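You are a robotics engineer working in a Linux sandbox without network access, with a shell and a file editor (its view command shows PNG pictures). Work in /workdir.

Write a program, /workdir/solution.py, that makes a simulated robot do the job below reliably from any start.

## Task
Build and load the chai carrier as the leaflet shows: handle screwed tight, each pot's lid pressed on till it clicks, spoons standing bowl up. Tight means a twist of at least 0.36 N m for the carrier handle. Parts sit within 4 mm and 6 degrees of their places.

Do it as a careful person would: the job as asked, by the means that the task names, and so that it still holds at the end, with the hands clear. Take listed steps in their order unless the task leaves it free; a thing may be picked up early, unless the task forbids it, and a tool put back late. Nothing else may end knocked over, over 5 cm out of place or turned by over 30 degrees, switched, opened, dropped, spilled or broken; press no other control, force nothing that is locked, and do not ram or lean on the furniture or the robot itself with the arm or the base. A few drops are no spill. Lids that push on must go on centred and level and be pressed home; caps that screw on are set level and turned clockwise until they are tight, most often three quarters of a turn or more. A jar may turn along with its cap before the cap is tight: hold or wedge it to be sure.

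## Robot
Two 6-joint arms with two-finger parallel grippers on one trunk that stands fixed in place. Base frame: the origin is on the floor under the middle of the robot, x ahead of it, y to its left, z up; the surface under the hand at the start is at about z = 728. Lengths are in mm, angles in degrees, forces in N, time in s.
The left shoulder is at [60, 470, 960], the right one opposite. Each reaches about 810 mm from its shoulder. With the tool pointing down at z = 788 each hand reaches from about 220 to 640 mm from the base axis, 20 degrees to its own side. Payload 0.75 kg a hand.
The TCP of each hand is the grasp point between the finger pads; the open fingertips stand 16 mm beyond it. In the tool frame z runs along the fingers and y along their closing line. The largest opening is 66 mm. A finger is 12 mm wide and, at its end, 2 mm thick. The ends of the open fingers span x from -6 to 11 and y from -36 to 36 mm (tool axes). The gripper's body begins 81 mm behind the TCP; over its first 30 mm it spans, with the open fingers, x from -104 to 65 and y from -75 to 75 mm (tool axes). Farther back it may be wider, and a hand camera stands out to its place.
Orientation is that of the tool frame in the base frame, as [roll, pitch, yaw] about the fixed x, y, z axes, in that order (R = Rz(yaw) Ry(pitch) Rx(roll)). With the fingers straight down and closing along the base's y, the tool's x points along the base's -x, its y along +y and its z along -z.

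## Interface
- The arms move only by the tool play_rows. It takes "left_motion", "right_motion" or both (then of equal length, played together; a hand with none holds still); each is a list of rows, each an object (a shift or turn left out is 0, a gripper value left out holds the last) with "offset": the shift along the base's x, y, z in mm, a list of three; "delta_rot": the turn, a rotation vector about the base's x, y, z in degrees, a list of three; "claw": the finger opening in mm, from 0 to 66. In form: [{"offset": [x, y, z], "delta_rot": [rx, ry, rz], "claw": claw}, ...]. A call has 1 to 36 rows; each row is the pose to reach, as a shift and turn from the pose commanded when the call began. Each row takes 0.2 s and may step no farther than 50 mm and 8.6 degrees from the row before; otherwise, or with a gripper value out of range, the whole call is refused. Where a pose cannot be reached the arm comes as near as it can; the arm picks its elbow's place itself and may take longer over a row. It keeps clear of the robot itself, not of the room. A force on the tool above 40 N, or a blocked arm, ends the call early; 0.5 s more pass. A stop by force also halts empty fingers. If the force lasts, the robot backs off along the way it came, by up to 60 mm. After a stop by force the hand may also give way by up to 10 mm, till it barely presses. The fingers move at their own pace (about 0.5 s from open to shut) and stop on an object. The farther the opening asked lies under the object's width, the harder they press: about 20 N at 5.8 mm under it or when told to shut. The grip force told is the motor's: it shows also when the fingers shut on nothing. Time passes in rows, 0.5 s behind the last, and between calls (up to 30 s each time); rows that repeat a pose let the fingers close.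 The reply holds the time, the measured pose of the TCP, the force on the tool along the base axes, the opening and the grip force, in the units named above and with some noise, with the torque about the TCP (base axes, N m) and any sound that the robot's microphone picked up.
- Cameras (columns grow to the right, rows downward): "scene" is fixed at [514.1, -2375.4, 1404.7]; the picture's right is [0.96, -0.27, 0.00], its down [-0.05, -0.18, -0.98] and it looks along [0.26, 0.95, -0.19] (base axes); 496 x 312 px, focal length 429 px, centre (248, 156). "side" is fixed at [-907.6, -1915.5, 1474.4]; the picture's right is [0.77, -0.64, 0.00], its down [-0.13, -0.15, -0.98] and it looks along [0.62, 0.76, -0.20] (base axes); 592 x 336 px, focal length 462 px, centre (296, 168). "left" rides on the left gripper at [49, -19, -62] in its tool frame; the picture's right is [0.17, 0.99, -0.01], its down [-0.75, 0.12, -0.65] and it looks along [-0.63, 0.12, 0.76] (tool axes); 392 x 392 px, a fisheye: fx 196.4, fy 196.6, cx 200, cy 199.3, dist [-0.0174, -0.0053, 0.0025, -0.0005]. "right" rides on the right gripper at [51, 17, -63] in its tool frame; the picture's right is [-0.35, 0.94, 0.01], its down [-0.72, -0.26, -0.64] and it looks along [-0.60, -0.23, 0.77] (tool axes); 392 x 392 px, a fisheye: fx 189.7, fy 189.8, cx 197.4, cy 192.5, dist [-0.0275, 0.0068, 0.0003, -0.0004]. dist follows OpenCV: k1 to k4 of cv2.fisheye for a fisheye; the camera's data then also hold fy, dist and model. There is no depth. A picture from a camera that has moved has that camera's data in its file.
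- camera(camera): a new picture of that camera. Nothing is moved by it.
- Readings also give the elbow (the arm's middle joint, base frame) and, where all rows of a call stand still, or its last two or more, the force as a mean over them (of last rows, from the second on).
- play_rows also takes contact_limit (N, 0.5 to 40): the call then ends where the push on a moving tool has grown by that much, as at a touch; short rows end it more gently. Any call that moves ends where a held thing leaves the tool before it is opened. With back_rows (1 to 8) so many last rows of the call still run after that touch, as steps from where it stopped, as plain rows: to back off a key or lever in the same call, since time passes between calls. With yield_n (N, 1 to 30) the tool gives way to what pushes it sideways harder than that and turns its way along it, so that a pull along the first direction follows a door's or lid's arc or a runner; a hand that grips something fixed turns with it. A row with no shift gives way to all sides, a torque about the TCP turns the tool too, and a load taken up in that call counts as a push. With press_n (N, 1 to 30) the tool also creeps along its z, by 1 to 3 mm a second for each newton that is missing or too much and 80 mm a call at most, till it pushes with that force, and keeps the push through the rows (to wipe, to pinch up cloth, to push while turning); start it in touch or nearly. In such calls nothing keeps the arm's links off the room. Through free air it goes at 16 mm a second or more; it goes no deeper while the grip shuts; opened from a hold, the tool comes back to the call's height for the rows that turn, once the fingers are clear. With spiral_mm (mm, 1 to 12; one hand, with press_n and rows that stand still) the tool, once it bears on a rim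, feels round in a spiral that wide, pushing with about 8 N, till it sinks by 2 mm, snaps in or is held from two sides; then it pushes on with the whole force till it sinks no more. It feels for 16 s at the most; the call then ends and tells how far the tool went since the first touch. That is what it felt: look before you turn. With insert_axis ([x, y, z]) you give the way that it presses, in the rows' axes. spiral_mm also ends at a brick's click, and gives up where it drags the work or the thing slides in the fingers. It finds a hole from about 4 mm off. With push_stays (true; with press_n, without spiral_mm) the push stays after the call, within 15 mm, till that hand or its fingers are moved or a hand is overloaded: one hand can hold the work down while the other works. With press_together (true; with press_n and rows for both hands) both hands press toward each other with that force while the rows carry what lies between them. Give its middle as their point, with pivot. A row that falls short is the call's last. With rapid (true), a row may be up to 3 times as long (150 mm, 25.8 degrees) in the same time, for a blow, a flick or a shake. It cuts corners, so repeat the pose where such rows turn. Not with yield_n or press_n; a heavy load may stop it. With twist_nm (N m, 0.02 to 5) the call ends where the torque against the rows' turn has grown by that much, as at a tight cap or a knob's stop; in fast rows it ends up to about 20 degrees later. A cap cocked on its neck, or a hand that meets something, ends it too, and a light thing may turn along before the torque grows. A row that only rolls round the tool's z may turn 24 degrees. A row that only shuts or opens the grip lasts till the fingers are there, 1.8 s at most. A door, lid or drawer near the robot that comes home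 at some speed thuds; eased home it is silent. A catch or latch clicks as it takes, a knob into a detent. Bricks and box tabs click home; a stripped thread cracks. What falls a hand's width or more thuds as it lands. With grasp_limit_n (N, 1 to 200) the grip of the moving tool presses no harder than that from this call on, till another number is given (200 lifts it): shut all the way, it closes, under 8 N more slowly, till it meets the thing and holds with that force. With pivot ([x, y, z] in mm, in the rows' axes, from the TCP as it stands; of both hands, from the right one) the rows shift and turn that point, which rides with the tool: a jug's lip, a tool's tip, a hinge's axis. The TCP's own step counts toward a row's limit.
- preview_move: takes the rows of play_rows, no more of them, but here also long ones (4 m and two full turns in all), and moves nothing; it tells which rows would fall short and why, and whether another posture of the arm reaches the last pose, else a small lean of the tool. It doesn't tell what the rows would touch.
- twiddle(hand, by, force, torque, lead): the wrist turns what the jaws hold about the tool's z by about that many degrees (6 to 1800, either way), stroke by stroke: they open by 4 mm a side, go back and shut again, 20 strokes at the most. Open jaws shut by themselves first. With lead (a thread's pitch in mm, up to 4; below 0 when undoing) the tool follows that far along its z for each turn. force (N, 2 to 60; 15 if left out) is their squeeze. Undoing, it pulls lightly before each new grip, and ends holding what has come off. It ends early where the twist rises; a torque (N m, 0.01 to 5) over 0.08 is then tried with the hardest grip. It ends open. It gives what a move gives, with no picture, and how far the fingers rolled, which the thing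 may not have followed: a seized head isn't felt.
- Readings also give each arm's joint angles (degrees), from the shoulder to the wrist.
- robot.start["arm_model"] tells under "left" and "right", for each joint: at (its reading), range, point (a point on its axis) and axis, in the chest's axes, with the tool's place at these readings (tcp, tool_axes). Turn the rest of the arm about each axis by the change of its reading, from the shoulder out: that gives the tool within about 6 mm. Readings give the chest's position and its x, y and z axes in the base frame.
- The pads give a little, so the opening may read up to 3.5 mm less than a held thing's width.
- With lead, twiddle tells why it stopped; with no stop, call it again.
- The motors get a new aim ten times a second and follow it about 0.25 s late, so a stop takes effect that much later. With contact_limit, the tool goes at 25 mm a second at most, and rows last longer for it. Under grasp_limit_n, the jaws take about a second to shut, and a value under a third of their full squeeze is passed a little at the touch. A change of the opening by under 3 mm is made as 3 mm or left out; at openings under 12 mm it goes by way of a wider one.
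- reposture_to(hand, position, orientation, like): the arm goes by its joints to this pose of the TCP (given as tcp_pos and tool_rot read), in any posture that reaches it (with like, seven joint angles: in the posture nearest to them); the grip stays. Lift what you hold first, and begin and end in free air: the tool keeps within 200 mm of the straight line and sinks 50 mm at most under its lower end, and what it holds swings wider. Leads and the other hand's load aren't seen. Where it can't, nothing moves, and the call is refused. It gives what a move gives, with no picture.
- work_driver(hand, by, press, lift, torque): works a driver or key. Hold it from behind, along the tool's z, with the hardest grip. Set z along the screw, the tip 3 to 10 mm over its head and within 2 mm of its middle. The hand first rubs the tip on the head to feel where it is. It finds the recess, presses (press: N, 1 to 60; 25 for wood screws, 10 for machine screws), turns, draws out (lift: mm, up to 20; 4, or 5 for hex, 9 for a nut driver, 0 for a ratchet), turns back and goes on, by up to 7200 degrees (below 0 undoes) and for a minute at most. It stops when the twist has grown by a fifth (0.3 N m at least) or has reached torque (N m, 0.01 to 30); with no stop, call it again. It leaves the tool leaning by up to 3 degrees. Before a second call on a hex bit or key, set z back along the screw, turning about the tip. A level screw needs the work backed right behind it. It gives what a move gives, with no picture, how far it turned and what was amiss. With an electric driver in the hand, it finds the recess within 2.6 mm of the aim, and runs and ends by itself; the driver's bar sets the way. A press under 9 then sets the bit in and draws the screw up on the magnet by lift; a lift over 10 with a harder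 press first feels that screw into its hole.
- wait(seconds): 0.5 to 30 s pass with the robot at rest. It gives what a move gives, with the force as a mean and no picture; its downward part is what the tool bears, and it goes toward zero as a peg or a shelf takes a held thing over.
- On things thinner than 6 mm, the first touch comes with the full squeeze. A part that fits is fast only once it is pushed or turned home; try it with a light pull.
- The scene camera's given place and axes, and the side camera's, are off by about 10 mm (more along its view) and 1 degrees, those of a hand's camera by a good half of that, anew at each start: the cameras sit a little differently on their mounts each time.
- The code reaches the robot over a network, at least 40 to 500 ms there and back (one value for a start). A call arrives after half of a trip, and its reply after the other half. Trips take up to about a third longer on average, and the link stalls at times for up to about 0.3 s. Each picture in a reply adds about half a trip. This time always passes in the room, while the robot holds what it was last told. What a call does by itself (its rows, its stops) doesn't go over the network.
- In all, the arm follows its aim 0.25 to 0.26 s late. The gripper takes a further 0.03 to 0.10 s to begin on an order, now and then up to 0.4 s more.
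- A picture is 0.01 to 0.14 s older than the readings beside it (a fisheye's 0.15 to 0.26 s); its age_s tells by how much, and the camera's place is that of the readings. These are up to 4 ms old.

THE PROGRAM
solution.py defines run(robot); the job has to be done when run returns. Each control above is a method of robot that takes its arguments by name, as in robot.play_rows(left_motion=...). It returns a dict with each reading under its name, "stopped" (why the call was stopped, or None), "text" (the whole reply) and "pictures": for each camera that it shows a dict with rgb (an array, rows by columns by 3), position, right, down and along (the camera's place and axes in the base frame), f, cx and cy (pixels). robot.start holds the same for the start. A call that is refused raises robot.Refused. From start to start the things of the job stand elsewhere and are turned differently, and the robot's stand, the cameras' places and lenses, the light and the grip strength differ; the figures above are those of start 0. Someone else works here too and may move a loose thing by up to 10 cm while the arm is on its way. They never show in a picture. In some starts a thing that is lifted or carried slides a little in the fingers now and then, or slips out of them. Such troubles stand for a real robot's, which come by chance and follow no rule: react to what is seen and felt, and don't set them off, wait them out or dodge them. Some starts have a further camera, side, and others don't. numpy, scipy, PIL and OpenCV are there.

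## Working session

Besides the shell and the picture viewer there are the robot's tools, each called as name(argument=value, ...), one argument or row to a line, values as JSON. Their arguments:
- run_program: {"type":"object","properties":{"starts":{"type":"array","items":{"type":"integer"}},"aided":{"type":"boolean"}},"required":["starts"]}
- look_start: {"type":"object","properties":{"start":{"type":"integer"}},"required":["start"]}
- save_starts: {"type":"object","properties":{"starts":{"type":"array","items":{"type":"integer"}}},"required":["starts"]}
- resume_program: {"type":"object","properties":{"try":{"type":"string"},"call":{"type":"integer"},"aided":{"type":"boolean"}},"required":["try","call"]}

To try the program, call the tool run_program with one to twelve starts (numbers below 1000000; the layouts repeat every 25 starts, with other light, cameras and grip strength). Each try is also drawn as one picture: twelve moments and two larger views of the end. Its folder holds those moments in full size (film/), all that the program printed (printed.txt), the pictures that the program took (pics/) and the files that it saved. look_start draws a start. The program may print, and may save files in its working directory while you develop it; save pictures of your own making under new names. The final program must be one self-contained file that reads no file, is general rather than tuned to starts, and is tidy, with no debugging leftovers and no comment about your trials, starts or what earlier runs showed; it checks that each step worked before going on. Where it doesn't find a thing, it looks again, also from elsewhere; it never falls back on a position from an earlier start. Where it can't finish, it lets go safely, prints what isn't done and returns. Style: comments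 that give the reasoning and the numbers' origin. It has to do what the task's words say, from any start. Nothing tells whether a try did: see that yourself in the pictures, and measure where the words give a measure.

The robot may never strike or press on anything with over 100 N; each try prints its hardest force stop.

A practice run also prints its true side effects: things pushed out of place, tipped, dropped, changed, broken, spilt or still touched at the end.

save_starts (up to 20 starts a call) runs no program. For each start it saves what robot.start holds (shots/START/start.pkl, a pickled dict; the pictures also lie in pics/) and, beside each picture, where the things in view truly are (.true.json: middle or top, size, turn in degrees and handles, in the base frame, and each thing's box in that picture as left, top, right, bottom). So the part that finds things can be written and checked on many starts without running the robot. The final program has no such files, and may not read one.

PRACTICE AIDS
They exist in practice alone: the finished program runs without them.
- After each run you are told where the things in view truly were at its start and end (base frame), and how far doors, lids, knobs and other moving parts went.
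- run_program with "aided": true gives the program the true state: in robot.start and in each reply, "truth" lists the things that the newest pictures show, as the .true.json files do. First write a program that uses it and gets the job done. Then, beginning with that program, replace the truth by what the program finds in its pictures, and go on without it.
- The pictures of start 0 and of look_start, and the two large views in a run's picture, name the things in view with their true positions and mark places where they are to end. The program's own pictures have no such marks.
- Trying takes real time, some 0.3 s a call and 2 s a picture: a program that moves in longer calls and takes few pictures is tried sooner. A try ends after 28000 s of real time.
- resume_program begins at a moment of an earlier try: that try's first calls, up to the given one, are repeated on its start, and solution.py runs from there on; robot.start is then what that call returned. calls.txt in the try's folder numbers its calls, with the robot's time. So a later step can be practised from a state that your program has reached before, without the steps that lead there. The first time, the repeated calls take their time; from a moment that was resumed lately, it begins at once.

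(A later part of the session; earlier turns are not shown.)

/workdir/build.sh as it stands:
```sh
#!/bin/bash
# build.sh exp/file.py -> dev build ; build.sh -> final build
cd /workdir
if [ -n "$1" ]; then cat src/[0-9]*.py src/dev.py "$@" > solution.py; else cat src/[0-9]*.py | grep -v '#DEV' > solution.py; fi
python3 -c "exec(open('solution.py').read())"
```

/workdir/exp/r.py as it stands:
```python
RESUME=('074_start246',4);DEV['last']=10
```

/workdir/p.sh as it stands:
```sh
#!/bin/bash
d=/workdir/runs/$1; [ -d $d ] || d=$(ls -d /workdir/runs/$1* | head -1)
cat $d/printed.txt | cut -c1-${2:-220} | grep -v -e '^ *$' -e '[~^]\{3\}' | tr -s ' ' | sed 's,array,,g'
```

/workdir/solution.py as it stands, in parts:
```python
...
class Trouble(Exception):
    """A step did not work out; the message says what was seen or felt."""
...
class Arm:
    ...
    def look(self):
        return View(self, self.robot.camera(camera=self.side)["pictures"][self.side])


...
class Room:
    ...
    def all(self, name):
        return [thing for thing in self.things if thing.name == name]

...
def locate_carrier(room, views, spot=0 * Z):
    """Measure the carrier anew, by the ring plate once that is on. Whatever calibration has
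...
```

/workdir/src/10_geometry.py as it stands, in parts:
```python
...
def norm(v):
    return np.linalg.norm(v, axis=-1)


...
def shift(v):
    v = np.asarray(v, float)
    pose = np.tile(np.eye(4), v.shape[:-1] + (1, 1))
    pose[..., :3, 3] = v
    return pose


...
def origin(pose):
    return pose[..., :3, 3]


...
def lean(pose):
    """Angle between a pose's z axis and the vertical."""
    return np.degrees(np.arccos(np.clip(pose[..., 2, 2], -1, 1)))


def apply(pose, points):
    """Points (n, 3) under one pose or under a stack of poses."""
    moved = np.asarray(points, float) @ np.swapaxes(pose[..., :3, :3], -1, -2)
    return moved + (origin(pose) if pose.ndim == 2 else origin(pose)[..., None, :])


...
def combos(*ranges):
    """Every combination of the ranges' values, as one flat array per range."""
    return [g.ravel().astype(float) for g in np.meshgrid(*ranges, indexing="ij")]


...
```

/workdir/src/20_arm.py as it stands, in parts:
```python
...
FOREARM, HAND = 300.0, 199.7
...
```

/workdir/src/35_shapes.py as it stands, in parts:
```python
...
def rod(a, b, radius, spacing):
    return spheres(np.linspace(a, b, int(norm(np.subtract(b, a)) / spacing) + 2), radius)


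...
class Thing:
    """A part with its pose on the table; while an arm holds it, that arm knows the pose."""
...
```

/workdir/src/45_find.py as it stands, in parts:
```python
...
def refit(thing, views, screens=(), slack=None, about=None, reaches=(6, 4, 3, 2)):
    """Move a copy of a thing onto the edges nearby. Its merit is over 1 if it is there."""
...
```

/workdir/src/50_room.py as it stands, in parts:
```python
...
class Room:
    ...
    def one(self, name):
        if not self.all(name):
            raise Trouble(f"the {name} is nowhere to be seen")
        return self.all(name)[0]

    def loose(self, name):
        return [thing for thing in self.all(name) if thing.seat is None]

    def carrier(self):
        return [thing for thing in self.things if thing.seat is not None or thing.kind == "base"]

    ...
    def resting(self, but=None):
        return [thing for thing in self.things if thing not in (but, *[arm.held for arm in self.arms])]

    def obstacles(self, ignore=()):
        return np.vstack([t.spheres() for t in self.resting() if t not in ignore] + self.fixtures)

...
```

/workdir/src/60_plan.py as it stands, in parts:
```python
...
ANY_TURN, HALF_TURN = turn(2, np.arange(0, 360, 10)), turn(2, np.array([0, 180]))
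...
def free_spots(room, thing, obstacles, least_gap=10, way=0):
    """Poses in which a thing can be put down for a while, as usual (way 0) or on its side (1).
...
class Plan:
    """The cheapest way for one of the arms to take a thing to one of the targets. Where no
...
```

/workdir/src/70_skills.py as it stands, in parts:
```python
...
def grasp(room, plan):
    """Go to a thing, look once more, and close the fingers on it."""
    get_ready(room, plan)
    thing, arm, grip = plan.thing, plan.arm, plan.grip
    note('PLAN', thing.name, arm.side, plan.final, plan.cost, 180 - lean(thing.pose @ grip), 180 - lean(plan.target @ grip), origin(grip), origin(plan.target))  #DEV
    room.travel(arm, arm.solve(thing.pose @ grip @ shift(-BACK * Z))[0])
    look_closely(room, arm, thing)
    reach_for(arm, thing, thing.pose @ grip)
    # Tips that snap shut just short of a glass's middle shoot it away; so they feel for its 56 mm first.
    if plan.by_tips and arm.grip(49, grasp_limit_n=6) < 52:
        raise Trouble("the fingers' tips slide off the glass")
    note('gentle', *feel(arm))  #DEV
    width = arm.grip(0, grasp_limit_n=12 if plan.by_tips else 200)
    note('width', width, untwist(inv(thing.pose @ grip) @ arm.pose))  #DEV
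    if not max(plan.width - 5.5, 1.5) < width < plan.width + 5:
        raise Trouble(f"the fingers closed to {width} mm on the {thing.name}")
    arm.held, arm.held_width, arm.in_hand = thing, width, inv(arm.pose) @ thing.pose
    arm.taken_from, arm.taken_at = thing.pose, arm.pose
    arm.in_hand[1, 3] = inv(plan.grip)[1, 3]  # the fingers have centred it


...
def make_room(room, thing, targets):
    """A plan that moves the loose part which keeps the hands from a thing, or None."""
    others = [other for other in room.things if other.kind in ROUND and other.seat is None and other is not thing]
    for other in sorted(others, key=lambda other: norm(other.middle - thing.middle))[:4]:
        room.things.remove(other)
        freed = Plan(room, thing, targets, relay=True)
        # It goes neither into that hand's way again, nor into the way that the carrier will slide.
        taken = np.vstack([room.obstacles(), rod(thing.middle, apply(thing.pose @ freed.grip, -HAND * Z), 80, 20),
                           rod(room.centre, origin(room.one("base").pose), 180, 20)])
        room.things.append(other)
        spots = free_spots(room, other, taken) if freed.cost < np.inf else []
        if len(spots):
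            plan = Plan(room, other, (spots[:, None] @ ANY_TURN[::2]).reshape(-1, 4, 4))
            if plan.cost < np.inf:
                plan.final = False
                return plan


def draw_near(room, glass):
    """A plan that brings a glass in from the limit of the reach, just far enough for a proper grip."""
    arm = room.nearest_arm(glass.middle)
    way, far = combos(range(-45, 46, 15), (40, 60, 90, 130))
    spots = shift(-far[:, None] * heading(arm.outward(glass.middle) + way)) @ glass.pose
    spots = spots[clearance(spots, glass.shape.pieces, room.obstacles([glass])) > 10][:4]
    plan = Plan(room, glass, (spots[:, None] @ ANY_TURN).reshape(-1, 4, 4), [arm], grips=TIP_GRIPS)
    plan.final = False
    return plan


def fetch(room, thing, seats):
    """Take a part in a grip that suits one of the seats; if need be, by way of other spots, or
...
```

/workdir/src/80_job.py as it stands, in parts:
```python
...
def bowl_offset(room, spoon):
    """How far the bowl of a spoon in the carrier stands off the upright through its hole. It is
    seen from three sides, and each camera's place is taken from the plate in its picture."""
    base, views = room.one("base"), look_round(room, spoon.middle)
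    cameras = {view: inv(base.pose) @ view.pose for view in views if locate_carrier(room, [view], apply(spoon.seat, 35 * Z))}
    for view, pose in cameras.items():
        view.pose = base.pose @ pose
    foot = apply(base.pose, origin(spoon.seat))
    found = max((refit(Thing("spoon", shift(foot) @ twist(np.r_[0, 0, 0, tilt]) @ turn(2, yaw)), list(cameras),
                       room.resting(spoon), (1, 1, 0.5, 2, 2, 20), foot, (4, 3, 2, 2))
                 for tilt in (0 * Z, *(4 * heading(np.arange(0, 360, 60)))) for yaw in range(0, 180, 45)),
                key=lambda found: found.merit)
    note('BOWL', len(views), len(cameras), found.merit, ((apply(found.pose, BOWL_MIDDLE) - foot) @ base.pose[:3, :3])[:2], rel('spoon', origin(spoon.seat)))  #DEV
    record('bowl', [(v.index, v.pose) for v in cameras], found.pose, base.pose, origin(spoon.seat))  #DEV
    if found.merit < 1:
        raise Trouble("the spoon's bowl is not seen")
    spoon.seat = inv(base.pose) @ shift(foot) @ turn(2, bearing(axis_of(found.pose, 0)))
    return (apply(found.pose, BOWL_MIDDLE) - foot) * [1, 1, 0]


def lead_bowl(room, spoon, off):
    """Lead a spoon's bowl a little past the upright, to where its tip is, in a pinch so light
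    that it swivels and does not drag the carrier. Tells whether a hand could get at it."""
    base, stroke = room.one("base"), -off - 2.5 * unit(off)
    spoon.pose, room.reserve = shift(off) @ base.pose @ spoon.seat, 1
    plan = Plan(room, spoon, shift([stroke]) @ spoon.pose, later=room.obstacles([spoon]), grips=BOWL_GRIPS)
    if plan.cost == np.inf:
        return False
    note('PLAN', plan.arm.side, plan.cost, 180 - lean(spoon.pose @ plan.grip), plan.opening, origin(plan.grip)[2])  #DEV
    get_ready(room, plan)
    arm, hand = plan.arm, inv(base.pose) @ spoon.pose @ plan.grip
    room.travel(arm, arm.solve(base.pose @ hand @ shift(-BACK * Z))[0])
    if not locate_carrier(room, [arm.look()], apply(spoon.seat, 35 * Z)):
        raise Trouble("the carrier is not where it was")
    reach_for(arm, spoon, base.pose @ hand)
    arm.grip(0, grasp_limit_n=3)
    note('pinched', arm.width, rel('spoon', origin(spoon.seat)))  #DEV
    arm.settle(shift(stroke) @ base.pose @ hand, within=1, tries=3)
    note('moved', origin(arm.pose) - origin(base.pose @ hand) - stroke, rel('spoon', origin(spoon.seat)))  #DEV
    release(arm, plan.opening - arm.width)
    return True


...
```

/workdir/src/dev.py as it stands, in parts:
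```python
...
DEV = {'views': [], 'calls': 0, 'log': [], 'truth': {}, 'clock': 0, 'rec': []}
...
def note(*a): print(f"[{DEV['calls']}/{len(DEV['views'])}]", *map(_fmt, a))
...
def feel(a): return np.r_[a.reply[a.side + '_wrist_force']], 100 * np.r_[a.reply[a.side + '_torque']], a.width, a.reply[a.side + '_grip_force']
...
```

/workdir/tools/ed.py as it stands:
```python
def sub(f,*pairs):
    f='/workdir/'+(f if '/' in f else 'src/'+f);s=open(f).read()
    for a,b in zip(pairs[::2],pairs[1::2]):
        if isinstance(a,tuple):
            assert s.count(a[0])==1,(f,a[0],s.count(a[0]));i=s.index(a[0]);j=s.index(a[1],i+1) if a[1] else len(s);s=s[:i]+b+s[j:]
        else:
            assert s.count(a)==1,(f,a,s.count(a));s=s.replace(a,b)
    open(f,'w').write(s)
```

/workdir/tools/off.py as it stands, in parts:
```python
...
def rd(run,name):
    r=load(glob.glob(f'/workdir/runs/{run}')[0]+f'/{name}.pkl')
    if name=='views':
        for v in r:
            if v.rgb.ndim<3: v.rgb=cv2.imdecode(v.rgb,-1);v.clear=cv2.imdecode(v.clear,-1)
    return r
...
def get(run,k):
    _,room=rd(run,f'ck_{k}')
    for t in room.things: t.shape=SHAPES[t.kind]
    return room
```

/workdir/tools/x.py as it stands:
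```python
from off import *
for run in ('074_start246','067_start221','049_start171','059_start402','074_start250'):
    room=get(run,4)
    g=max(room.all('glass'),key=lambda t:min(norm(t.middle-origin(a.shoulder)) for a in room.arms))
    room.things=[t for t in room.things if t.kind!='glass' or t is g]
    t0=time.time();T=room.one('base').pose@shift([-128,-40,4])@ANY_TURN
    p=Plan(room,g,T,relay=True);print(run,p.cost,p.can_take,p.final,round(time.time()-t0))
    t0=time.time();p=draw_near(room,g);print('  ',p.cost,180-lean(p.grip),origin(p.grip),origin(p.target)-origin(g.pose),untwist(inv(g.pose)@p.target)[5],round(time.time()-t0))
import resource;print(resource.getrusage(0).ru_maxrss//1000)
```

```bash
cd /workdir && cat > tools/e.py <<'E'
from ed import *
sub('70_skills.py','''    way, far = combos(range(-45, 46, 15), (40, 60, 90, 130))
''','''    far, way = combos((50, 90, 130), (0, 20, -20, 40, -40))
''','''    note('gentle', *feel(arm))  #DEV
''','''    if plan.by_tips: note('gentle', *feel(arm))  #DEV
''')
E
cd tools; python3 e.py; python3 x.py; cd ..; ./build.sh exp/r.py
```

```text
074_start246 inf False True 0
   18.721367649879582 58.0 [-11.86   5.79  83.3 ] [-85.9   26.86   0.  ] 50.000000000000036 2
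067_start221 inf False True 0
   15.522518349863041 65.99999999999999 [-7.03  4.06 84.35] [-85.91  26.82   0.  ] -29.99999999999997 2
049_start171 inf False True 0
   15.599063997316005 65.99999999999999 [-7.03  4.06 84.35] [-47.71  14.95   0.  ] -19.999999999999982 2
059_start402 3.2739003264808666 True True 0
   12.563248815364737 50.0 [-5.53 -2.46 86.34] [-42.79 -25.86   0.  ] -20.0 2
074_start250 4.36914833718901 True True 0
   12.668338285917851 50.0 [-5.24 -3.03 86.34] [-38.03 -32.46   0.  ] 20.000000000000007 2
468
```

resume_program(
  try="074_start246",
  call=453,
  aided=true,
)

```text
start 246: the program ran to its end; ended at 1487 s after 409 calls; force stops 0; side effects: none; picture: runs/076_start246/film.png
truly, at the start (base frame, mm): carrier base middle [597.0, 51.0, 751.0], turned -100.0 degrees; spacer sleeve middle [294.0, -342.0, 740.0], turned 95.0 degrees; ring plate middle [403.0, 78.0, 741.0], turned 64.0 degrees; cutting glass middle [430.0, 332.0, 766.0], turned 120.0 degrees; cutting glass middle [357.0, 427.0, 766.0], turned -55.0 degrees; cutting glass middle [623.0, 264.0, 766.0], turned 84.0 degrees; cutting glass middle [498.0, 412.0, 766.0], turned -165.0 degrees; cutting glass middle [782.0, 247.0, 766.0], turned -82.0 degrees; cutting glass middle [731.0, 365.0, 766.0], turned -8.0 degrees; white sugar pot middle [517.0, -176.0, 758.0], turned -17.0 degrees; green fennel pot middle [440.0, -208.0, 758.0], turned 58.0 degrees; stirring spoon middle [316.0, -185.0, 789.0], turned -97.0 degrees; stirring spoon middle [310.0, -228.0, 789.0], turned 22.0 degrees; carrier handle middle [440.0, -280.0, 735.0], turned 87.0 degrees; white pot lid middle [616.0, -209.0, 737.0], turned -35.0 degrees; green pot lid middle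 [656.0, -322.0, 737.0], turned 5.0 degrees
truly, at the end (base frame, mm): carrier base middle [588.0, 57.0, 751.0], turned -88.0 degrees; spacer sleeve middle [589.0, 57.0, 745.0], turned -125.0 degrees; ring plate middle [588.0, 58.0, 764.0], turned -88.0 degrees; cutting glass middle [549.0, 6.0, 771.0], turned 47.0 degrees; cutting glass middle [546.0, 107.0, 771.0], turned 147.0 degrees; cutting glass middle [629.0, 9.0, 771.0], turned 96.0 degrees; cutting glass middle [625.0, 110.0, 771.0], turned -13.0 degrees; cutting glass middle [782.0, 247.0, 766.0], turned -82.0 degrees; cutting glass middle [622.0, 189.0, 771.0], turned -117.0 degrees; white sugar pot middle [517.0, -176.0, 758.0], turned -17.0 degrees; green fennel pot middle [440.0, -208.0, 758.0], turned 58.0 degrees; stirring spoon middle [316.0, -185.0, 789.0], turned -97.0 degrees; stirring spoon middle [310.0, -228.0, 789.0], turned 22.0 degrees; carrier handle middle [588.0, 57.0, 836.0], turned 81.0 degrees; white pot lid middle [616.0, -209.0, 737.0], turned -35.0 degrees; green pot lid middle [656.0, -322.0, 737.0], turned 5.0 degrees
```

```bash
cd /workdir; ./p.sh 076 170 | grep -e PLAN -e CHECK | head -14;  ./p.sh 076 170 | sed -n '/CHECKPOINT 9 /,$p' | head -24; sed -n 110,236p src/50_room.py
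```

```text
[456/0] PLAN glass left False 4.44 20.99 21.0 [ 2.2 -0.8 72.9] [517.2 21.2 722.1]
[474/4] PLAN glass right True 1.2 35.0 34.99 [ 0. 2. 73.4] [440.7 26.8 726.6]
[496/8] CHECKPOINT 5 clock 824.2
[499/8] PLAN glass left True 1.22 13.99 14.0 [ 1.9 -1.6 71.4] [361.2 34.1 726.9]
[522/12] CHECKPOINT 6 clock 868.1
[523/12] PLAN glass left True 0.8 21.0 21.0 [ 0.8 -2.2 71.1] [448.8 127.4 726.8]
[551/16] CHECKPOINT 7 clock 912.9
[552/16] PLAN glass left True 0.7 21.0 21.0 [ 2.3 -0.4 71.1] [369.4 134. 726.9]
[578/20] CHECKPOINT 8 clock 954.2
[579/20] PLAN glass left True 1.25 35.0 35.0 [ 2. -0.4 73.4] [454.7 205.9 727.2]
[610/24] CHECKPOINT 9 clock 1003.7
[778/96] PLAN rest right True 2.11 12.03 12.0 [ 89. -49.3 18.3] [ 478.6 -265.1 722.1]
[845/104] PLAN rest right True 1.22 4.01 4.0 [ 89. -22.1 19.2] [408. 74.5 722.1]
[862/108] CHECKPOINT 10 clock 1486.5
[610/24] CHECKPOINT 9 clock 1003.7
Trouble with glass 6 in its hole: 'Plan' object has no attribute 'grip'.
[610/24] TROUBLE AttributeError at insert>fetch>make_room
[615/25] carrier 0.94 352 [-0.6 -0.6 1.5 0.1 0. -0.1]
[651/42] looked again []
Trouble with glass 6 in its hole: 'Plan' object has no attribute 'grip'.
[651/42] TROUBLE AttributeError at insert>fetch>make_room
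[656/43] carrier 0.94 350 [-0.3 -0.4 1.2 0.1 0. -0. ]
[692/60] looked again []
Trouble with glass 6 in its hole: 'Plan' object has no attribute 'grip'.
[692/60] TROUBLE AttributeError at insert>fetch>make_room
[697/61] carrier 0.96 346 [ 0.7 -0.1 1.3 0.1 0. -0. ]
[733/78] looked again []
Trouble with glass 6 in its hole: 'Plan' object has no attribute 'grip'.
[733/78] TROUBLE AttributeError at insert>fetch>make_room
[738/79] carrier 0.93 347 [-0.5 0.4 1.4 0.1 0. 0.1]
[774/96] looked again []
Trouble with glass 6 in its hole: 'Plan' object has no attribute 'grip'.
[774/96] TROUBLE AttributeError at insert>fetch>make_room
[778/96] PLAN rest right True 2.11 12.03 12.0 [ 89. -49.3 18.3] [ 478.6 -265.1 722.1]
[781/97] seen rest 1.9 [-0.6 1. -0.5 -0. 0. 0. ]
[786/97] at [ 1.4 -0.9 -0.4 0.5 0.2 -0. ]
[787/97] width 10.8 [ 1.6 -0.4 -0.3 0.4 0.2 -0. ]
[789/98] hold rest 0.79 127 [-0. 0.1 0.1 0.5 0.2 0.3] 10.8
        pose = arm.true_pose(q)
        for back in (0, 0.3, 0.6, 1.0) if rise else ():
            path = arm.straight(shift(rise * (Z - back * heading(arm.outward(origin(pose))))) @ pose, q, 20)
            if path is not None:
                return path
        return []

    def route(self, arm, goal):
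        """Motor angles that lead to a posture without touching anything, or None."""
        pieces = finger_pieces(arm.width) + hand_pieces(arm)
        if arm.held:
            pieces += [apply(arm.in_hand, piece) for piece in arm.held.shape.pieces]
        ends, other = arm.true_pose(np.array([arm.q, goal])), self.body_of(arm.partner)
        other[:, 3] += max(clearance(ends, pieces, other).min() - 12, 0)  # a wide berth, if the ends allow
        obstacles = np.vstack([self.obstacles(), other])
        end_gaps = clearance(ends, pieces, obstacles, self.floor)
        if end_gaps[1] < -3:
            return None
        # Should these sag on a long way, their far edges drop by up to 80 and 40 mm.
        far = arm.held and np.abs(goal - arm.q).max() > 25
        wanted_rise = {"plate": 160, "rest": 100}.get(arm.held.kind, 0) if far else 0

        def lack(path):
            """How much of its safe distance a path lacks at the worst; 1 is a touch."""
            path = np.array(path)
            poses = arm.true_pose(np.vstack([path, (path[1:] + path[:-1]) / 2]))
            if np.abs(np.diff(path, axis=0)).max(initial=0) > 31 or self.spills(arm, poses):
                return np.inf
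            # 22 mm allows for sag and cut corners; near the ends, what they leave will do.
            away = cdist(origin(poses), origin(ends))
            need = np.minimum(22, (np.minimum(end_gaps - 2, 10) + 0.12 * np.maximum(away - 40, 0)).min(1))
            # Away from the ends, stay over the glasses too: one may have been moved.
            aside = cdist(origin(poses)[:, :2], origin(ends)[:, :2]).min(1)
            floor = np.maximum(self.floor, self.table + 80 * (aside > 80))
            return max(0, ((need - clearance(poses, pieces, obstacles, floor)) / np.maximum(need, 5)).max())

        def exits(q, steps):
            """The best way out to each height."""
            legs = [[q] + leg for step in steps
                    for leg in [arm.straight(shift(step) @ arm.true_pose(q), q, 12)] if leg]
            legs = [leg for leg in legs if lack(leg) < 0.6] or [[q]]
            return [min((leg + self.raised(arm, leg[-1], rise) for leg in legs), key=lack) for rise in RISES]

        # A detour leads in a wider arc round the shoulder, or by the arm's parking place.
        direct = self.sweep(arm, arm.q, goal)
        middle = arm.true_pose(direct[len(direct) // 2])
        wide, ok = arm.solve(shift(np.outer((70, 130), Z) + 70 * heading(arm.outward(origin(middle)))) @ middle)
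        best = (0.6, None)
        for steps, *via in ([SIDESTEPS[:1]], [SIDESTEPS], *[[SIDESTEPS, q] for q in (self.home(arm), *wide[ok])]):
            if not via:
                lasts = exits(goal, steps)
                pairs = [(first, last[::-1], min(up, down)) for up, first in zip(RISES, exits(arm.q, steps))
                         for down, last in zip(RISES, lasts)]
            for path, last, rise in sorted(pairs, key=lambda pair: len(pair[0] + pair[1])):
                for q in via + last[:1]:
                    path = path + self.sweep(arm, path[-1], q)
                path = path + last[1:]
                best = min(best, (max(lack(path), (wanted_rise - rise) / 300), path[1:]), key=lambda pair: pair[0])
                if best[0] < 0.1:
                    return best[1]
        note('tight route', best[0])  #DEV
        return best[1]

    def spills(self, arm, poses):
        return arm.held and arm.held.kind in KEPT_LEVEL and \
            lean(poses @ arm.in_hand).max() > lean(arm.pose @ arm.in_hand) + 12

    def sweep(self, arm, start, goal):
        """Evenly from one posture to another, with what is held kept level if it has to be."""
        count = int(np.max(np.abs(goal - start) / [3.5, 3.5, 4.5, 7, 6, 7])) + 1
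        path = np.linspace(start, goal, count + 1)[1:]
        if arm.held and arm.held.kind in KEPT_LEVEL and not arm.held.toppled:
            ups = np.linspace(*axis_of(arm.true_pose(np.array([start, goal])) @ arm.in_hand), count + 1)[1:]
            for q, up in zip(path, unit(ups)):
                wrist = arm.true_pose(q) @ shift(-HAND * Z)
                righting = np.degrees(np.cross(axis_of(wrist @ arm.in_hand), up)) @ wrist[:3, :3]
                upright, ok = arm.solve(wrist @ twist(np.r_[0, 0, 0, righting]) @ shift(HAND * Z))
                if ok:
                    q[:] = upright
        return list(path)

    def travel(self, arm, goal):
        path = self.route(arm, goal)
        if path is None:
            self.failed.append(arm.true_pose(goal))
            raise Trouble(f"no free way for the {arm.side} arm")
        arm.extra_trail *= 0.7
        stopped = arm.follow(path)
        if stopped:
            raise Trouble(f"the {arm.side} arm was stopped on its way: {stopped}")
        miss = untwist(inv(arm.true_pose(goal)) @ arm.pose)
        arm.command_known &= norm(miss[:3]) < 6 and norm(miss[3:]) < 1  # what friction can explain
        arm.fix_command()
        if norm(origin(arm.pose) - origin(arm.true_pose(goal))) > 14:
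            raise Trouble(f"the {arm.side} arm is held up at {origin(arm.pose).round()}")

    def is_parked(self, arm):
        return norm(origin(arm.pose) - origin(arm.true_pose(self.home(arm)))) < 30

    def park(self, arm):
        if not self.is_parked(arm):
            self.travel(arm, self.home(arm))

    def look_at(self, arm, point, swing=0, tilt=5, away=210):
        """Take a picture of a spot, from about `away` with the least tilt that the arm can
        reach; steeper if the deck would hide it. Gives it in a list, empty if there is no way."""
        if arm not in self.arms:
            return []
        if not arm.partner.held:
            self.park(arm.partner)
        for more in (0, 50, 100):
            tilts = np.r_[tilt:62:4.0, tilt - 4:-25:-4.0]
            q, ok = arm.solve(aimed(point, arm.outward(point) + swing, tilts)
                              @ shift(np.outer(away + more + tilts, [0.08, 0, -1])))
            in_sight = ok & past_deck(origin(arm.true_pose(q) @ arm.mount), point - 40 * X)
            for goal in q[in_sight if in_sight.any() else ok][:4:3]:
                pose, pieces = arm.true_pose(goal[None]), finger_pieces(arm.width) + hand_pieces(arm)
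                obstacles = np.vstack([self.obstacles(), self.body_of(arm.partner) + [0, 0, 0, 18]])
                if clearance(pose, pieces, obstacles, self.floor) > 12 and self.route(arm, goal) is not None:
                    try:
                        self.travel(arm, goal)
                    except Trouble as trouble:  # a picture from where it has got to may do as well
                        print(f"On the way to look: {trouble}.")
                    return [arm.look()]
        return []
```

```bash
cd /workdir && cat > tools/e.py <<'E'
from ed import *
sub('70_skills.py','''        freed = Plan(room, thing, targets, relay=True)
        # It goes neither into that hand's way again, nor into the way that the carrier will slide.
        taken = np.vstack([room.obstacles(), rod(thing.middle, apply(thing.pose @ freed.grip, -HAND * Z), 80, 20),
                           rod(room.centre, origin(room.one("base").pose), 180, 20)])
        room.things.append(other)
        spots = free_spots(room, other, taken) if freed.cost < np.inf else []
        if len(spots):
            plan = Plan(room, other, (spots[:, None] @ ANY_TURN[::2]).reshape(-1, 4, 4))
            if plan.cost < np.inf:
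                plan.final = False
                return plan
''','''        freed, obstacles = Plan(room, thing, targets, relay=True), room.obstacles()
        room.things.append(other)
        if freed.cost == np.inf:
            continue
        # It goes neither into that hand's way again, nor into the way that the carrier will slide.
        taken = np.vstack([obstacles, rod(thing.middle, apply(thing.pose @ freed.grip, -HAND * Z), 80, 20),
                           rod(room.centre, origin(room.one("base").pose), 180, 20)])
        plan = Plan(room, other, (free_spots(room, other, taken)[:, None] @ ANY_TURN[::2]).reshape(-1, 4, 4))
        if plan.cost < np.inf:
            plan.final = False
            return plan
''')
E
cd tools; python3 e.py; cat > x.py <<'E'
from off import *
import off
def pk(room,p):
    print(p.thing.name,p.cost,p.final,p.by_tips,180-lean(p.grip),origin(p.grip),origin(p.target)-origin(p.thing.pose))
def pd(room,arm,t): g.pose=t
off.pick=pk;off.put_down=pd
room=get('076_start246',9);g=room.loose('glass')[0]
fetch(room,g,shift([-128,-40,4])@ANY_TURN)
E
python3 x.py; cd ..; sed -n '1,2p;608,612p' runs/076_start246/calls.txt | cut -c1-150; echo "RESUME=('076_start246',9);DEV['last']=10;TRIES=2;LAST_STEPS=[]" > exp/r.py; ./build.sh exp/r.py
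```

```text
glass 18.730240808781787 False True 58.0 [-11.86   5.79  83.3 ] [-85.9   26.86   0.  ]
glass 1.6271789193898436 True False 35.0 [-1.57 -1.32 70.57] [-327.67  -58.93    5.68]
1 0.8 s reposture_to
2 1.6 s reposture_to
608 1001.9 s play_rows
609 1003.7 s play_rows
610 1003.8 s camera
611 1005.5 s play_rows
612 1007.3 s play_rows
```

resume_program(
  try="076_start246",
  call=610,
  aided=true,
)

```text
start 246: the program ran to its end; ended at 1087 s after 47 calls; force stops 0; side effects: none; picture: runs/077_start246/film.png
truly, at the start (base frame, mm): carrier base middle [597.0, 51.0, 751.0], turned -100.0 degrees; spacer sleeve middle [294.0, -342.0, 740.0], turned 95.0 degrees; ring plate middle [403.0, 78.0, 741.0], turned 64.0 degrees; cutting glass middle [430.0, 332.0, 766.0], turned 120.0 degrees; cutting glass middle [357.0, 427.0, 766.0], turned -55.0 degrees; cutting glass middle [623.0, 264.0, 766.0], turned 84.0 degrees; cutting glass middle [498.0, 412.0, 766.0], turned -165.0 degrees; cutting glass middle [782.0, 247.0, 766.0], turned -82.0 degrees; cutting glass middle [731.0, 365.0, 766.0], turned -8.0 degrees; white sugar pot middle [517.0, -176.0, 758.0], turned -17.0 degrees; green fennel pot middle [440.0, -208.0, 758.0], turned 58.0 degrees; stirring spoon middle [316.0, -185.0, 789.0], turned -97.0 degrees; stirring spoon middle [310.0, -228.0, 789.0], turned 22.0 degrees; carrier handle middle [440.0, -280.0, 735.0], turned 87.0 degrees; white pot lid middle [616.0, -209.0, 737.0], turned -35.0 degrees; green pot lid middle [656.0, -322.0, 737.0], turned 5.0 degrees
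truly, at the end (base frame, mm): carrier base middle [399.0, 81.0, 751.0], turned -94.0 degrees; ring plate middle [399.0, 81.0, 764.0], turned -94.0 degrees; cutting glass middle [356.0, 35.0, 771.0], turned 46.0 degrees; cutting glass middle [364.0, 135.0, 771.0], turned 141.0 degrees; cutting glass middle [435.0, 28.0, 771.0], turned 91.0 degrees; cutting glass middle [442.0, 129.0, 771.0], turned -20.0 degrees; cutting glass middle [370.0, 212.0, 771.0], turned 76.0 degrees; cutting glass middle [451.0, 207.0, 771.0], turned -123.0 degrees; white sugar pot middle [517.0, -176.0, 758.0], turned -17.0 degrees; green fennel pot middle [440.0, -208.0, 758.0], turned 58.0 degrees; stirring spoon middle [316.0, -185.0, 789.0], turned -97.0 degrees; stirring spoon middle [310.0, -228.0, 789.0], turned 22.0 degrees; carrier handle middle [399.0, 81.0, 836.0], turned 75.0 degrees; white pot lid middle [616.0, -209.0, 737.0], turned -35.0 degrees; green pot lid middle [656.0, -322.0, 737.0], turned 5.0 degrees; blue tiffin tin middle [439.0, -387.0, 747.0], turned 21.0 degrees
```

```bash
cd /workdir; ./p.sh 077 170 | head -40
```

```text
[611/0] PLAN glass left False 18.73 58.05 58.05 [-11.9 5.8 83.3] [703.3 269.9 722.3]
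[615/1] seen glass 1.8 [-1. 0.5 0.3 -0. -0. -0. ]
[617/1] at [-0.3 0.3 0.1 -0.1 -0.1 -0.1]
[618/1] gentle [-19.1 1.9 5.7] [-11. -19. 12.] 57.4 5.5
[619/1] width 57.2 [ 0.2 2. 0.8 -0.2 0. 0.2]
[621/2] hold glass 0.76 93 [ 0.8 0.1 0.8 -0.1 1. -0.1] 57.2
[623/3] hold glass 0.81 93 [ 0.2 0.1 -0.2 0. -0. 0. ] 57.2
[625/3] put [ 1.4 0.9 -0.2]
[628/4] seen glass 1.91 [ 1.4 1.3 -0.4 -0. 0. -0.1]
[629/4] PLAN glass left True 1.64 35.02 35.0 [-1.6 -1.3 70.6] [375.7 211. 728. ]
[634/5] seen glass 2.34 [ 0.3 -0.9 0.4 0. 0. -0. ]
[638/5] at [-1.3 -1.2 0.5 0.2 -0.2 -0.1]
[639/5] width 52.7 [-1.2 -1.4 0.6 0.3 -0.2 -0. ]
[641/6] hold glass 0.91 68 [ 0.5 0.3 -0.1 -0.2 1.2 -0.1] 52.7
[645/7] hold glass 0.85 68 [-0.1 -0. -0.2 0. -0. 0. ] 52.7
[645/7] carrier 0.78 188 [-1. -0.6 1.3 0.1 0.3 -0.1]
[647/7] near [-1.9 0.2 2.8] [ 5.6 -3.8 -8. ]
[650/7] over [0.5 1.2 2.6]
[651/7] enter 1.0 [ 0.4 0.3 -6. ] [ 3.2 -0.7 2.8]
[654/7] down True [-0.2 0.2 1.3] [(([-128.6, -39.1]), 5.0, 1)]
[657/8] carrier 0.84 192 [0.5 0.6 1.2 0.1 0.1 0. ]
[657/8] INSPECT glass 2.39 2.43 0.75 [1.4 0.3 0.9] 0.27 [(([-128.7, -38.1]), 5.0, 0)]
[657/8] CHECKPOINT 10 clock 1087.3
real 69 MB 465 cpu 4
```

```bash
cd /workdir && ./p.sh 074_start242 150 | sed -n '/CHECKPOINT 18 /,$p' | head -40; grep -n -B2 -A22 "def spoons_in\|def find_spoons\|def standing_spoon" src/*.py | cut -d- -f3- | head -60; grep -n "spoon" src/55_survey.py
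```

```text
[917/150] CHECKPOINT 18 clock 1530.0
[925/153] carrier 0.78 242 [ 1.3 0.6 -0.2 -0. -0.3 -0.3]
[925/153] carrier 0.83 280 [-0.7 -0.4 -1.2 0.2 -0.2 0. ]
[925/153] carrier 0.84 286 [ 0. 0.3 -1.2 0.2 -0.2 -0.2]
[925/153] BOWL 3 3 1.0 [-8.7 1.7] [(([-5.1, 59.9]), 4.0, 5)]
[925/153] PLAN left 5.54 56.0 34.0 117.78
[929/154] carrier 0.42 159 [ 0.6 0.2 -0.3 0. -0. -0. ]
Trouble with the spoons' lean checked: the carrier is not where it was.
[929/154] TROUBLE Trouble at right_spoons>lead_bowl
[934/155] carrier 0.83 288 [-0.3 -0.8 -0.9 0.1 -0.1 0.3]
[934/155] looked again []
[940/158] carrier 0.73 252 [ 1.2 0.8 -0.5 0. -0.2 -0.2]
[940/158] carrier 0.82 282 [-0.8 -0.5 -1.2 0.2 -0.2 0.1]
[940/158] carrier 0.83 286 [ 0.1 0.2 -0.9 0.2 -0.2 -0.1]
[940/158] BOWL 3 3 0.99 [-5.8 4.4] [(([-5.1, 59.9]), 4.0, 5)]
Trouble with the spoons' lean checked: the spoon's bowl is not seen.
[940/158] TROUBLE Trouble at right_spoons>bowl_offset
[945/159] carrier 0.83 285 [-0.2 -0.6 -0.9 0.1 -0.1 0.3]
[983/177] looked again []
[990/180] carrier 0.75 249 [ 1.1 1.3 -0.3 0. -0.1 -0.1]
[990/180] carrier 0.83 285 [-0.6 -0.6 -1.3 0.2 -0.3 -0.1]
[990/180] carrier 0.83 292 [ 0.1 -0.2 -1. 0.2 -0.2 -0.1]
[990/180] BOWL 3 3 0.97 [-7.7 3.5] [(([-5.1, 59.9]), 4.0, 5)]
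Trouble with the spoons' lean checked: the spoon's bowl is not seen.
[990/180] TROUBLE Trouble at right_spoons>bowl_offset
[996/181] carrier 0.81 283 [ 0.1 -0.6 -0.8 0.1 -0.2 0.1]
[1034/199] looked again []
[1041/202] carrier 0.74 251 [ 0.6 1. -0.4 -0. -0.2 -0.1]
[1041/202] carrier 0.86 280 [-0.4 -0.3 -0.8 0.2 -0.3 0.1]
[1041/202] carrier 0.82 293 [ 0.1 -0.1 -1. 0.2 -0.1 -0.2]
[1041/202] BOWL 3 3 0.99 [-8.2 2.5] [(([-5.1, 59.9]), 4.0, 5)]
Trouble with the spoons' lean checked: the spoon's bowl is not seen.
[1041/202] TROUBLE Trouble at right_spoons>bowl_offset
[1047/203] carrier 0.81 285 [-0.1 -0.4 -0.9 0.1 -0.2 0.1]
[1085/221] looked again []
[1092/224] carrier 0.75 243 [ 0.9 1. -0.5 0. -0.2 0. ]
[1092/224] carrier 0.85 285 [-0.7 -0.9 -1.1 0.2 -0.2 -0. ]
[1092/224] carrier 0.82 289 [-0.1 0.4 -1.1 0.2 -0.2 -0.1]
[1092/224] BOWL 3 3 1.1 [-5.5 5.8] [(([-5.1, 59.9]), 4.0, 5)]
[1092/224] PLAN left 5.72 56.0 34.0 111.11


src/45_find.py:208:def standing_spoons(block, views, table, others, count):
    """Up to `count` spoons: in the block's holes, or else upright somewhere near it."""
    grid = patch(origin(block.pose), 130)
    score = stems(views, grid, table)
    feet = [*apply(block.pose, BLOCK_HOLES)] + [grid[at] + (table + 6) * Z for at in peaks(score, 3)]
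    found = []
    for i, foot in enumerate(feet):
        if not any(norm(foot - other) < 15 for other in feet[:i]) \
                and not any(other.takes_up(foot, 12) for other in others if other is not block):
            spoon = spoon_at(foot, views, others)
            rank = spoon.merit * score[norm((grid - foot)[..., :2]) < 5].max() + 0.1 * (i < 2)
            note('spoon', apply(inv(block.pose), foot), spoon.merit, rank)  #DEV
            found.append((rank, spoon))
    return [spoon for _, spoon in sorted(found, key=lambda pair: -pair[0]) if spoon.merit > 1][:count]


6:         "green pot": 1, "white pot": 1, "handle": 1, "sleeve": 1, "spoon": 2}
49:        if lack and name == "spoon" and room.all("block"):
50:            room.things += standing_spoons(room.one("block"), views, room.table, room.resting(), lack)
172:            review(room.all("block") + room.loose("spoon") if thing.kind == "spoon" else [thing],
```

```bash
cd /workdir && cat src/55_survey.py
```

```text
# --------------------------------------------------------------------------------------
# Keeping track of the things.
# --------------------------------------------------------------------------------------
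# What the job needs, the easiest to tell first, since each rules out its spot for the rest.
STOCK = {"plate": 1, "base": 1, "glass": 6, "block": 1, "green lid": 1, "white lid": 1,
         "green pot": 1, "white pot": 1, "handle": 1, "sleeve": 1, "spoon": 2}
CROSSWISE = np.arange(-135, -45, 1.2)  # the turns of what is laid out along the table
# Spots that each arm looks at on its side: ahead of the plate's rest and to the side of it,
# the least tilt of the hand, and how far it swings round from its straight way there.
SURVEY = [(170, 70, 25, 0), (300, 200, 25, -35), (350, 250, 30, 0), (320, 280, 25, 35), (300, 370, 20, 0),
          (150, 370, 10, 0), (160, 240, 15, 0), (10, 230, 5, 0), (0, 360, 5, 0)]


def survey(room, swing=0):
    """Pictures of the whole working area."""
    views = []
    for arm, sign in ((room.arms[-1], -1), (room.arms[0], 1)):
        for ahead, aside, tilt, more in SURVEY:
            views += room.look_at(arm, room.on_table([ahead], [aside * sign])[0], swing + more * sign, tilt)
    return views


def region(room, ahead=(-200, 520), aside=(-620, 500)):
    """A grid that covers a part of the table, or all of it."""
    corners = room.on_table(ahead, aside)
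    return level_grid(*np.c_[corners.min(0), corners.max(0)][:2])


def map_clutter(room, views):
    """What has no part in the job: two leaflets at the back, and to the right two bowls,
    beyond which stands a tiffin frame some 230 mm tall."""
    def around(kind, ahead, aside, count, yaws=None):
        sides = ConvexHull(room.on_table(ahead, aside)[:, :2]).equations
        found = [Thing(kind, pose) for score, pose in
                 guesses(kind, RESTS[kind][0], views, region(room, ahead, aside), room.table, 30, yaws) if score > 0.15]
        return [thing for thing in found if np.all(sides @ np.r_[thing.middle[:2], 1] < 0)][:count]

    bowls = around("bowl", (-50, 480), (-720, -340), 2)
    room.things += bowls + around("leaflet", (310, 520), (-250, 250), 1, room.facing + CROSSWISE) \
        + around("leaflet", (180, 600), (-850, -450), 1, room.facing + CROSSWISE)
    beyond = apply(turn(2, room.facing), box((-60, 0, 60), [-130], (0, 60, 120, 180)))
    room.fixtures += [spheres(bowl.middle + beyond, 45) for bowl in bowls]


def take_stock(room, views, grid, ways=1):
    """Search the views for whatever is missing. Gives the names that stay missing."""
    for name, count in room.wanted.items():
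        lack = count - len(room.all(name))
        if lack and name == "spoon" and room.all("block"):
            room.things += standing_spoons(room.one("block"), views, room.table, room.resting(), lack)
            lack = (count - len(room.all(name))) * (ways > 1)
        if lack:
            room.things += search(name, views, grid, room.table, room.resting(), ways + (name == "handle"), lack,
                                  room.facing + CROSSWISE if name in ("plate", "base", "block", "rest") else None)
    return [name for name, count in room.wanted.items() if len(room.all(name)) < count]


def prepare(room):
    """Calibrate the arms and find the things, from other sides too if some are hidden."""
    room.things, room.fixtures = [], [DECK]
    plate, views = calibrate(room)
    room.things.append(Thing("plate", plate))
    lengthwise = room.things + search("base", views, patch(room.centre, 400), room.table, room.things)
    room.facing = np.mean([wrap(bearing(axis_of(thing.pose, 1)), 180) for thing in lengthwise])
    views = survey(room)
    map_clutter(room, views)
    for swing in (35, -35, None):
        missing = take_stock(room, views, region(room))
        note('missing', missing, stock_errors(room))  #DEV
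        if not missing or swing is None:
            break
        views += survey(room, swing)
    room.homes = {"base": level(room.one("base").pose, room.table)}
    room.ground = ConvexHull(np.vstack([apply(thing.pose, thing.shape.corners)[:, :2]
                                        for thing in room.things if thing.name in STOCK])).equations
    room.floor = room.table


def level(pose, height):
    """The pose set level at a height."""
    return shift([*origin(pose)[:2], height]) @ turn(2, bearing(axis_of(pose, 0)))


def move_carrier(room, pose):
    room.one("base").pose = pose
    for thing in room.things:
        if thing.seat is not None:
            thing.pose = pose @ thing.seat


def locate_carrier(room, views, spot=0 * Z):
    """Measure the carrier anew, by the ring plate once that is on. Whatever calibration has
    left over is taken up so that the given spot of the carrier comes out right."""
    base, part = room.one("base"), room.top_of_carrier()
    seat = np.eye(4) if part is base else part.seat
    best, screens = None, [thing for thing in room.things if thing is not part]
    for y, x, yaw in zip(*combos((0, -9, 9), (0, -9, 9), (0, -5, 5))):
        guess = level(base.pose, room.table) @ shift([x, y, 0]) @ turn(2, yaw)
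        fit = Fit(part.shape.outline, guess @ seat, views, (8, 8, 2, 0.4, 0.4, 3), (8, 6, 4, 3, 2, 2),
                  screens, guess @ shift(spot))
        if best is None or fit.share > best.share + 0.05:
            best = fit
        if best.share > 0.62:
            break
    pose = best.pose @ inv(seat) @ shift(spot)
    note('carrier', best.share, best.count, untwist(inv(level(base.pose, room.table) @ shift(spot)) @ pose))  #DEV
    unmoved = norm(origin(pose) - apply(base.pose, spot)) < 2.5  # a glimpse is enough to tell that
    seen = best.share > 0.52 and best.count > (14 if unmoved and best.share > 0.7 else 35 if best.share > 0.8 else 50)
    if seen:
        move_carrier(room, level(pose, origin(pose)[2]) @ shift(-spot))
    return seen


def find_carrier(room, arm=None):
    """Look at the carrier, and search round about if it has been moved."""
    base = room.one("base")
    views = look_round(room, base.middle, (0,), arm)
    if views and not locate_carrier(room, views):
        name, rise = ("base", 0) if room.top_of_carrier() is base else ("plate", PLATE_SEAT - PLATE_REST)
        views += look_round(room, base.middle, (-35, 35), arm)
        for found in search(name, views, patch(base.middle, 320), room.table + rise, [], yaws=room.facing + CROSSWISE):
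            move_carrier(room, level(found.pose, room.table))


def look_round(room, spot, swings=(-35, 0, 35), arm=None):
    spot = np.r_[spot[:2], room.table + 20]
    return [view for swing in swings for view in room.look_at(arm or room.nearest_arm(spot), spot, swing, 20)]


def find_mouth(room, pot):
    """A toppled pot has the same outline either way round: look at its ends, as far as the arms get."""
    views = [view for arm in room.arms for end in pot.pose @ POT_ENDS for view in room.look_at(
        arm, pot.middle, np.clip(wrap(bearing(-axis_of(end)) - arm.outward(pot.middle)), -60, 60), 30, 150)]
    found = refit(pot, views, room.resting())
    if found.merit > 1:
        pot.pose = found.pose
    top, bottom = (hollow(end, views) for end in pot.pose @ POT_ENDS)
    note('MOUTH', len(views), found.merit, top, bottom, axis_of(pot.pose))  #DEV
    if bottom > top:
        pot.pose = pot.pose @ POT_ENDS[1] @ inv(POT_ENDS[0])


def look_again(room, everywhere):
    """After trouble: find anew the thing that was being handled, near its last spot or else
    anywhere, standing or lying. Till then the hands keep above all that may have moved."""
    def review(things, grid, least):
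        merits = {}
        for thing in things:
            near = [view for view in best_views(thing, views) if norm(view.eye - thing.middle) < 450]
            found = refit_widely(thing, near, room.resting())
            if found.in_view > 0.4 or found.merit > 1 or thing is room.in_work:  # what is out of sight is not missed
                thing.pose, merits[thing] = found.pose, found.merit
        sure = [thing for thing in room.things if merits.get(thing, least) >= least]
        room.things = list(sure)
        take_stock(room, views, grid, 2)
        for thing, merit in merits.items():  # a faint sight of it counts unless a clearer one turns up
            like = room.all(thing.name)
            if 1 < merit < least and not any(other.takes_up(thing.middle, 15) for other in like):
                weaker = [other for other in like if other not in [*sure, *merits] and other.merit < merit + 0.1]
                if len(like) < room.wanted[thing.name]:
                    room.things.append(thing)
                elif weaker:
                    room.things[room.things.index(weaker[-1])] = thing

    thing, views = room.in_work, []
    loose = [other for other in room.resting() if other.name in room.wanted and other not in room.carrier()]
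    room.floor = room.table + 110
    try:
        find_carrier(room)
        if thing in loose:
            views += look_round(room, thing.middle)
            review(room.all("block") + room.loose("spoon") if thing.kind == "spoon" else [thing],
                   patch(thing.middle, 130 + thing.shape.size), 1.4)
        if everywhere or any(len(room.all(name)) < count for name, count in room.wanted.items()):
            views += survey(room, 25 * (-1)**len(room.failed))
            review([other for other in loose if other in room.things], region(room), 1)
        for pot in [other for other in room.things if other.kind == "pot" and other.toppled]:
            find_mouth(room, pot)
        note('looked again', stock_errors(room))  #DEV
    finally:
        room.floor = room.table
```

```bash
cd /workdir/tools && cat > x.py <<'E'
from off import *
room=get('074_start242',18);v=rd('074_start242','views')[153]
for d in (0,12,25,50):
  out=[]
  for t in room.carrier():
    if t.kind in('glass','handle','spoon','lid'):
        f=refit(Thing(t.kind,shift([d*.7,d*.7,0])@t.pose),[v],room.resting(t));out.append((t.kind,round(float(f.merit),1),round(float(norm(f.middle-t.middle-[d*.7,d*.7,0])))))
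  print(d,out)
E
python3 x.py; cd ..; grep -h "BOWL" runs/06[78]*/printed.txt runs/074*/printed.txt | awk '{print $5}' | sort -n | tr '\n' ' '; grep -n -A28 "^def refit(" src/45_find.py | cut -d- -f2-
```

```text
0 [('glass', 0.6, 1), ('glass', 1.5, 3), ('glass', 2.1, 1), ('glass', 2.1, 5), ('glass', 0.0, 0), ('glass', 1.6, 3), ('lid', 0.9, 12), ('lid', 1.4, 2), ('handle', 1.3, 5), ('spoon', 0.8, 4), ('spoon', 0.9, 4)]
12 [('glass', 0.1, 2), ('glass', 1.5, 12), ('glass', 0.4, 2), ('glass', 2.1, 14), ('glass', 0.0, 0), ('glass', 0.2, 1), ('lid', 0.9, 8), ('lid', 0.5, 4), ('handle', 0.9, 1), ('spoon', 0.6, 4), ('spoon', 1.0, 3)]
25 [('glass', 0.0, 0), ('glass', 0.6, 12), ('glass', 0.5, 2), ('glass', 0.5, 4), ('glass', 0.0, 0), ('glass', 0.4, 4), ('lid', 0.8, 9), ('lid', 0.9, 2), ('handle', 0.7, 3), ('spoon', 0.3, 1), ('spoon', 0.9, 7)]
50 [('glass', 0.0, 0), ('glass', 0.4, 10), ('glass', 0.4, 1), ('glass', 0.5, 0), ('glass', 0.0, 0), ('glass', 0.3, 5), ('lid', 0.7, 3), ('lid', 0.6, 8), ('handle', 0.9, 3), ('spoon', 0.7, 7), ('spoon', 1.0, 7)]
0.97 0.97 0.99 0.99 1.0 1.02 1.04 1.06 1.06 1.08 1.09 1.09 1.1 1.1 1.11 1.12 1.13 1.14 1.16 1.17 1.18 1.18 1.18 1.18 1.19 1.2 1.2 1.2 1.21 1.21 1.21 1.22 1.23 1.23 1.23 1.23 1.23 1.24 1.24 1.25 1.28 1.28 1.29 1.29 1.3 1.3 1.31 1.31 1.31 1.32 1.32 1.32 1.32 1.33 1.33 1.33 1.34 1.34 1.35 1.37 1.37 1.38 1.38 1.38 1.38 1.39 1.39 1.39 1.4 1.4 1.4 1.41 1.41 1.41 1.42 1.42 1.42 1.43 1.43 1.43 1.44 1.45 1.45 1.46 1.46 1.46 1.46 1.47 1.47 1.47 1.47 1.47 1.47 1.47 1.48 1.48 1.48 1.49 1.49 1.49 1.5 1.5 1.51 1.51 1.51 1.52 1.52 1.53 1.54 1.54 1.54 1.54 1.54 1.55 1.55 1.56 1.57 1.58 1.58 1.58 1.59 1.59 1.6 1.61 1.62 1.62 1.7 101:def refit(thing, views, screens=(), slack=None, about=None, reaches=(6, 4, 3, 2)):
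    """Move a copy of a thing onto the edges nearby. Its merit is over 1 if it is there."""
    found = copy.copy(thing)
    found.merit = found.in_view = 0
    views = best_views(thing, views)
    if views:
        flat = thing.toppled if thing.kind == "spoon" else lean(thing.pose) < 1 and thing.kind != "handle"
        usual = STANDING if flat else LYING
        fit = Fit(thing.shape.outline, thing.pose, views, slack or usual, reaches,
                  [screen for screen in screens if screen is not thing],
                  shift(thing.middle if about is None else about))
        found.pose, found.in_view = fit.pose, fit.in_view
        if colour_fits(found, views):  # a glimpse of a small part proves little
            found.merit = fit.share * min(1, fit.in_view / 0.4) / LEAST_SHARE.get(thing.kind, 0.5)
    return found


def refit_widely(thing, views, screens):
    """The same from several starts, since a thin outline may catch on the wrong edge."""
    starts = list(shift(4 * heading(np.arange(0, 360, 72))) @ thing.pose)
    screens = [screen for screen in screens if screen is not thing]
    return max((refit(Thing(thing.name, pose), views, screens) for pose in [thing.pose] + starts),
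               key=lambda found: found.merit)


def lying_spoon(spoon, views, screens):
    """A stem fits any thin line, and either way round; so the bowl has to fit by itself too."""
    def bowl(eye):
        outline = spoon.shape.outline(eye)
```

```bash
cd /workdir && cat > tools/e.py <<'E'
from ed import *
sub('80_job.py','''    if found.merit < 1:
        raise Trouble("the spoon's bowl is not seen")
''','''    if found.merit < 0.85:  # the glasses veil it, and it is known to stand there
        raise Trouble("the spoon's bowl is not seen")
''','''    if not locate_carrier(room, [arm.look()], apply(spoon.seat, 35 * Z)):
        raise Trouble("the carrier is not where it was")
    reach_for''','''    views = [arm.look()]
    if not locate_carrier(room, views, apply(spoon.seat, 35 * Z)):  # from low down, the glasses hide the plate
        found = [refit(glass, views, room.resting()) for glass in room.all("glass")]
        if sum(now.merit > 1.2 and norm(now.middle - glass.middle) < 7 for now, glass in zip(found, room.all("glass"))) < 2:
            raise Trouble("the carrier is not where it was")
    reach_for''')
sub('45_find.py','''            found.append((rank, spoon))
    return [spoon for _, spoon in sorted(found, key=lambda pair: -pair[0]) if spoon.merit > 1][:count]
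''','''            if spoon.merit > (1 if i < 2 else 1.15):  # away from the holes, any upright edge might pass for one
                found.append((rank, spoon))
    return [spoon for _, spoon in sorted(found, key=lambda pair: -pair[0])][:count]
''')
E
cd tools; python3 e.py; cat fin.py; cd ..; cat exp/full.py; ./build.sh exp/full.py; python3 -m pyflakes solution.py 2>/dev/null | head
```

```text
exec(open('off.py').read())
# final true offsets from the places, by kind
rows={}
for d in sorted(glob.glob(f'/workdir/runs/{sys.argv[1]}')):
    if 'built and loaded' not in open(d+'/printed.txt').read(): continue
    L=rd(d.split('/')[-1],'log');T=[l[3]['truth'] for l in L if 'truth' in l[3]][-1]
    b=[t for t in T if t['name']=='carrier base'][0];B=shift([*b['centre'][:2],b['foot_top_z'][0]])@turn(2,wrap(b['yaw']+90,180)-90)
    for t in T:
        k=t['name'].split()[-1]
        P={'glass':BIG_HOLES,'pot':BIG_HOLES,'lid':BIG_HOLES,'spoon':SPOON_HOLES,'plate':[0*Z],'handle':[0*Z],'sleeve':[0*Z]}.get(k)
        if P is None: continue
        p=apply(inv(B),t['centre']);e=norm((np.array(P)-p)[:,:2]).min()
        rows.setdefault(k,[]).append((e,t['tilt'],t['foot_top_z'][0]-b['foot_top_z'][0]))
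for k,r in rows.items():
    r=np.array(r);print(k,len(r),'off pct50/90/99/max',np.percentile(r[:,0],[50,90,99,100]),'>4:',(r[:,0]>4).sum(),'tilt',np.bincount(np.int32(r[:,1])),'z',np.unique(r[:,2]))
```

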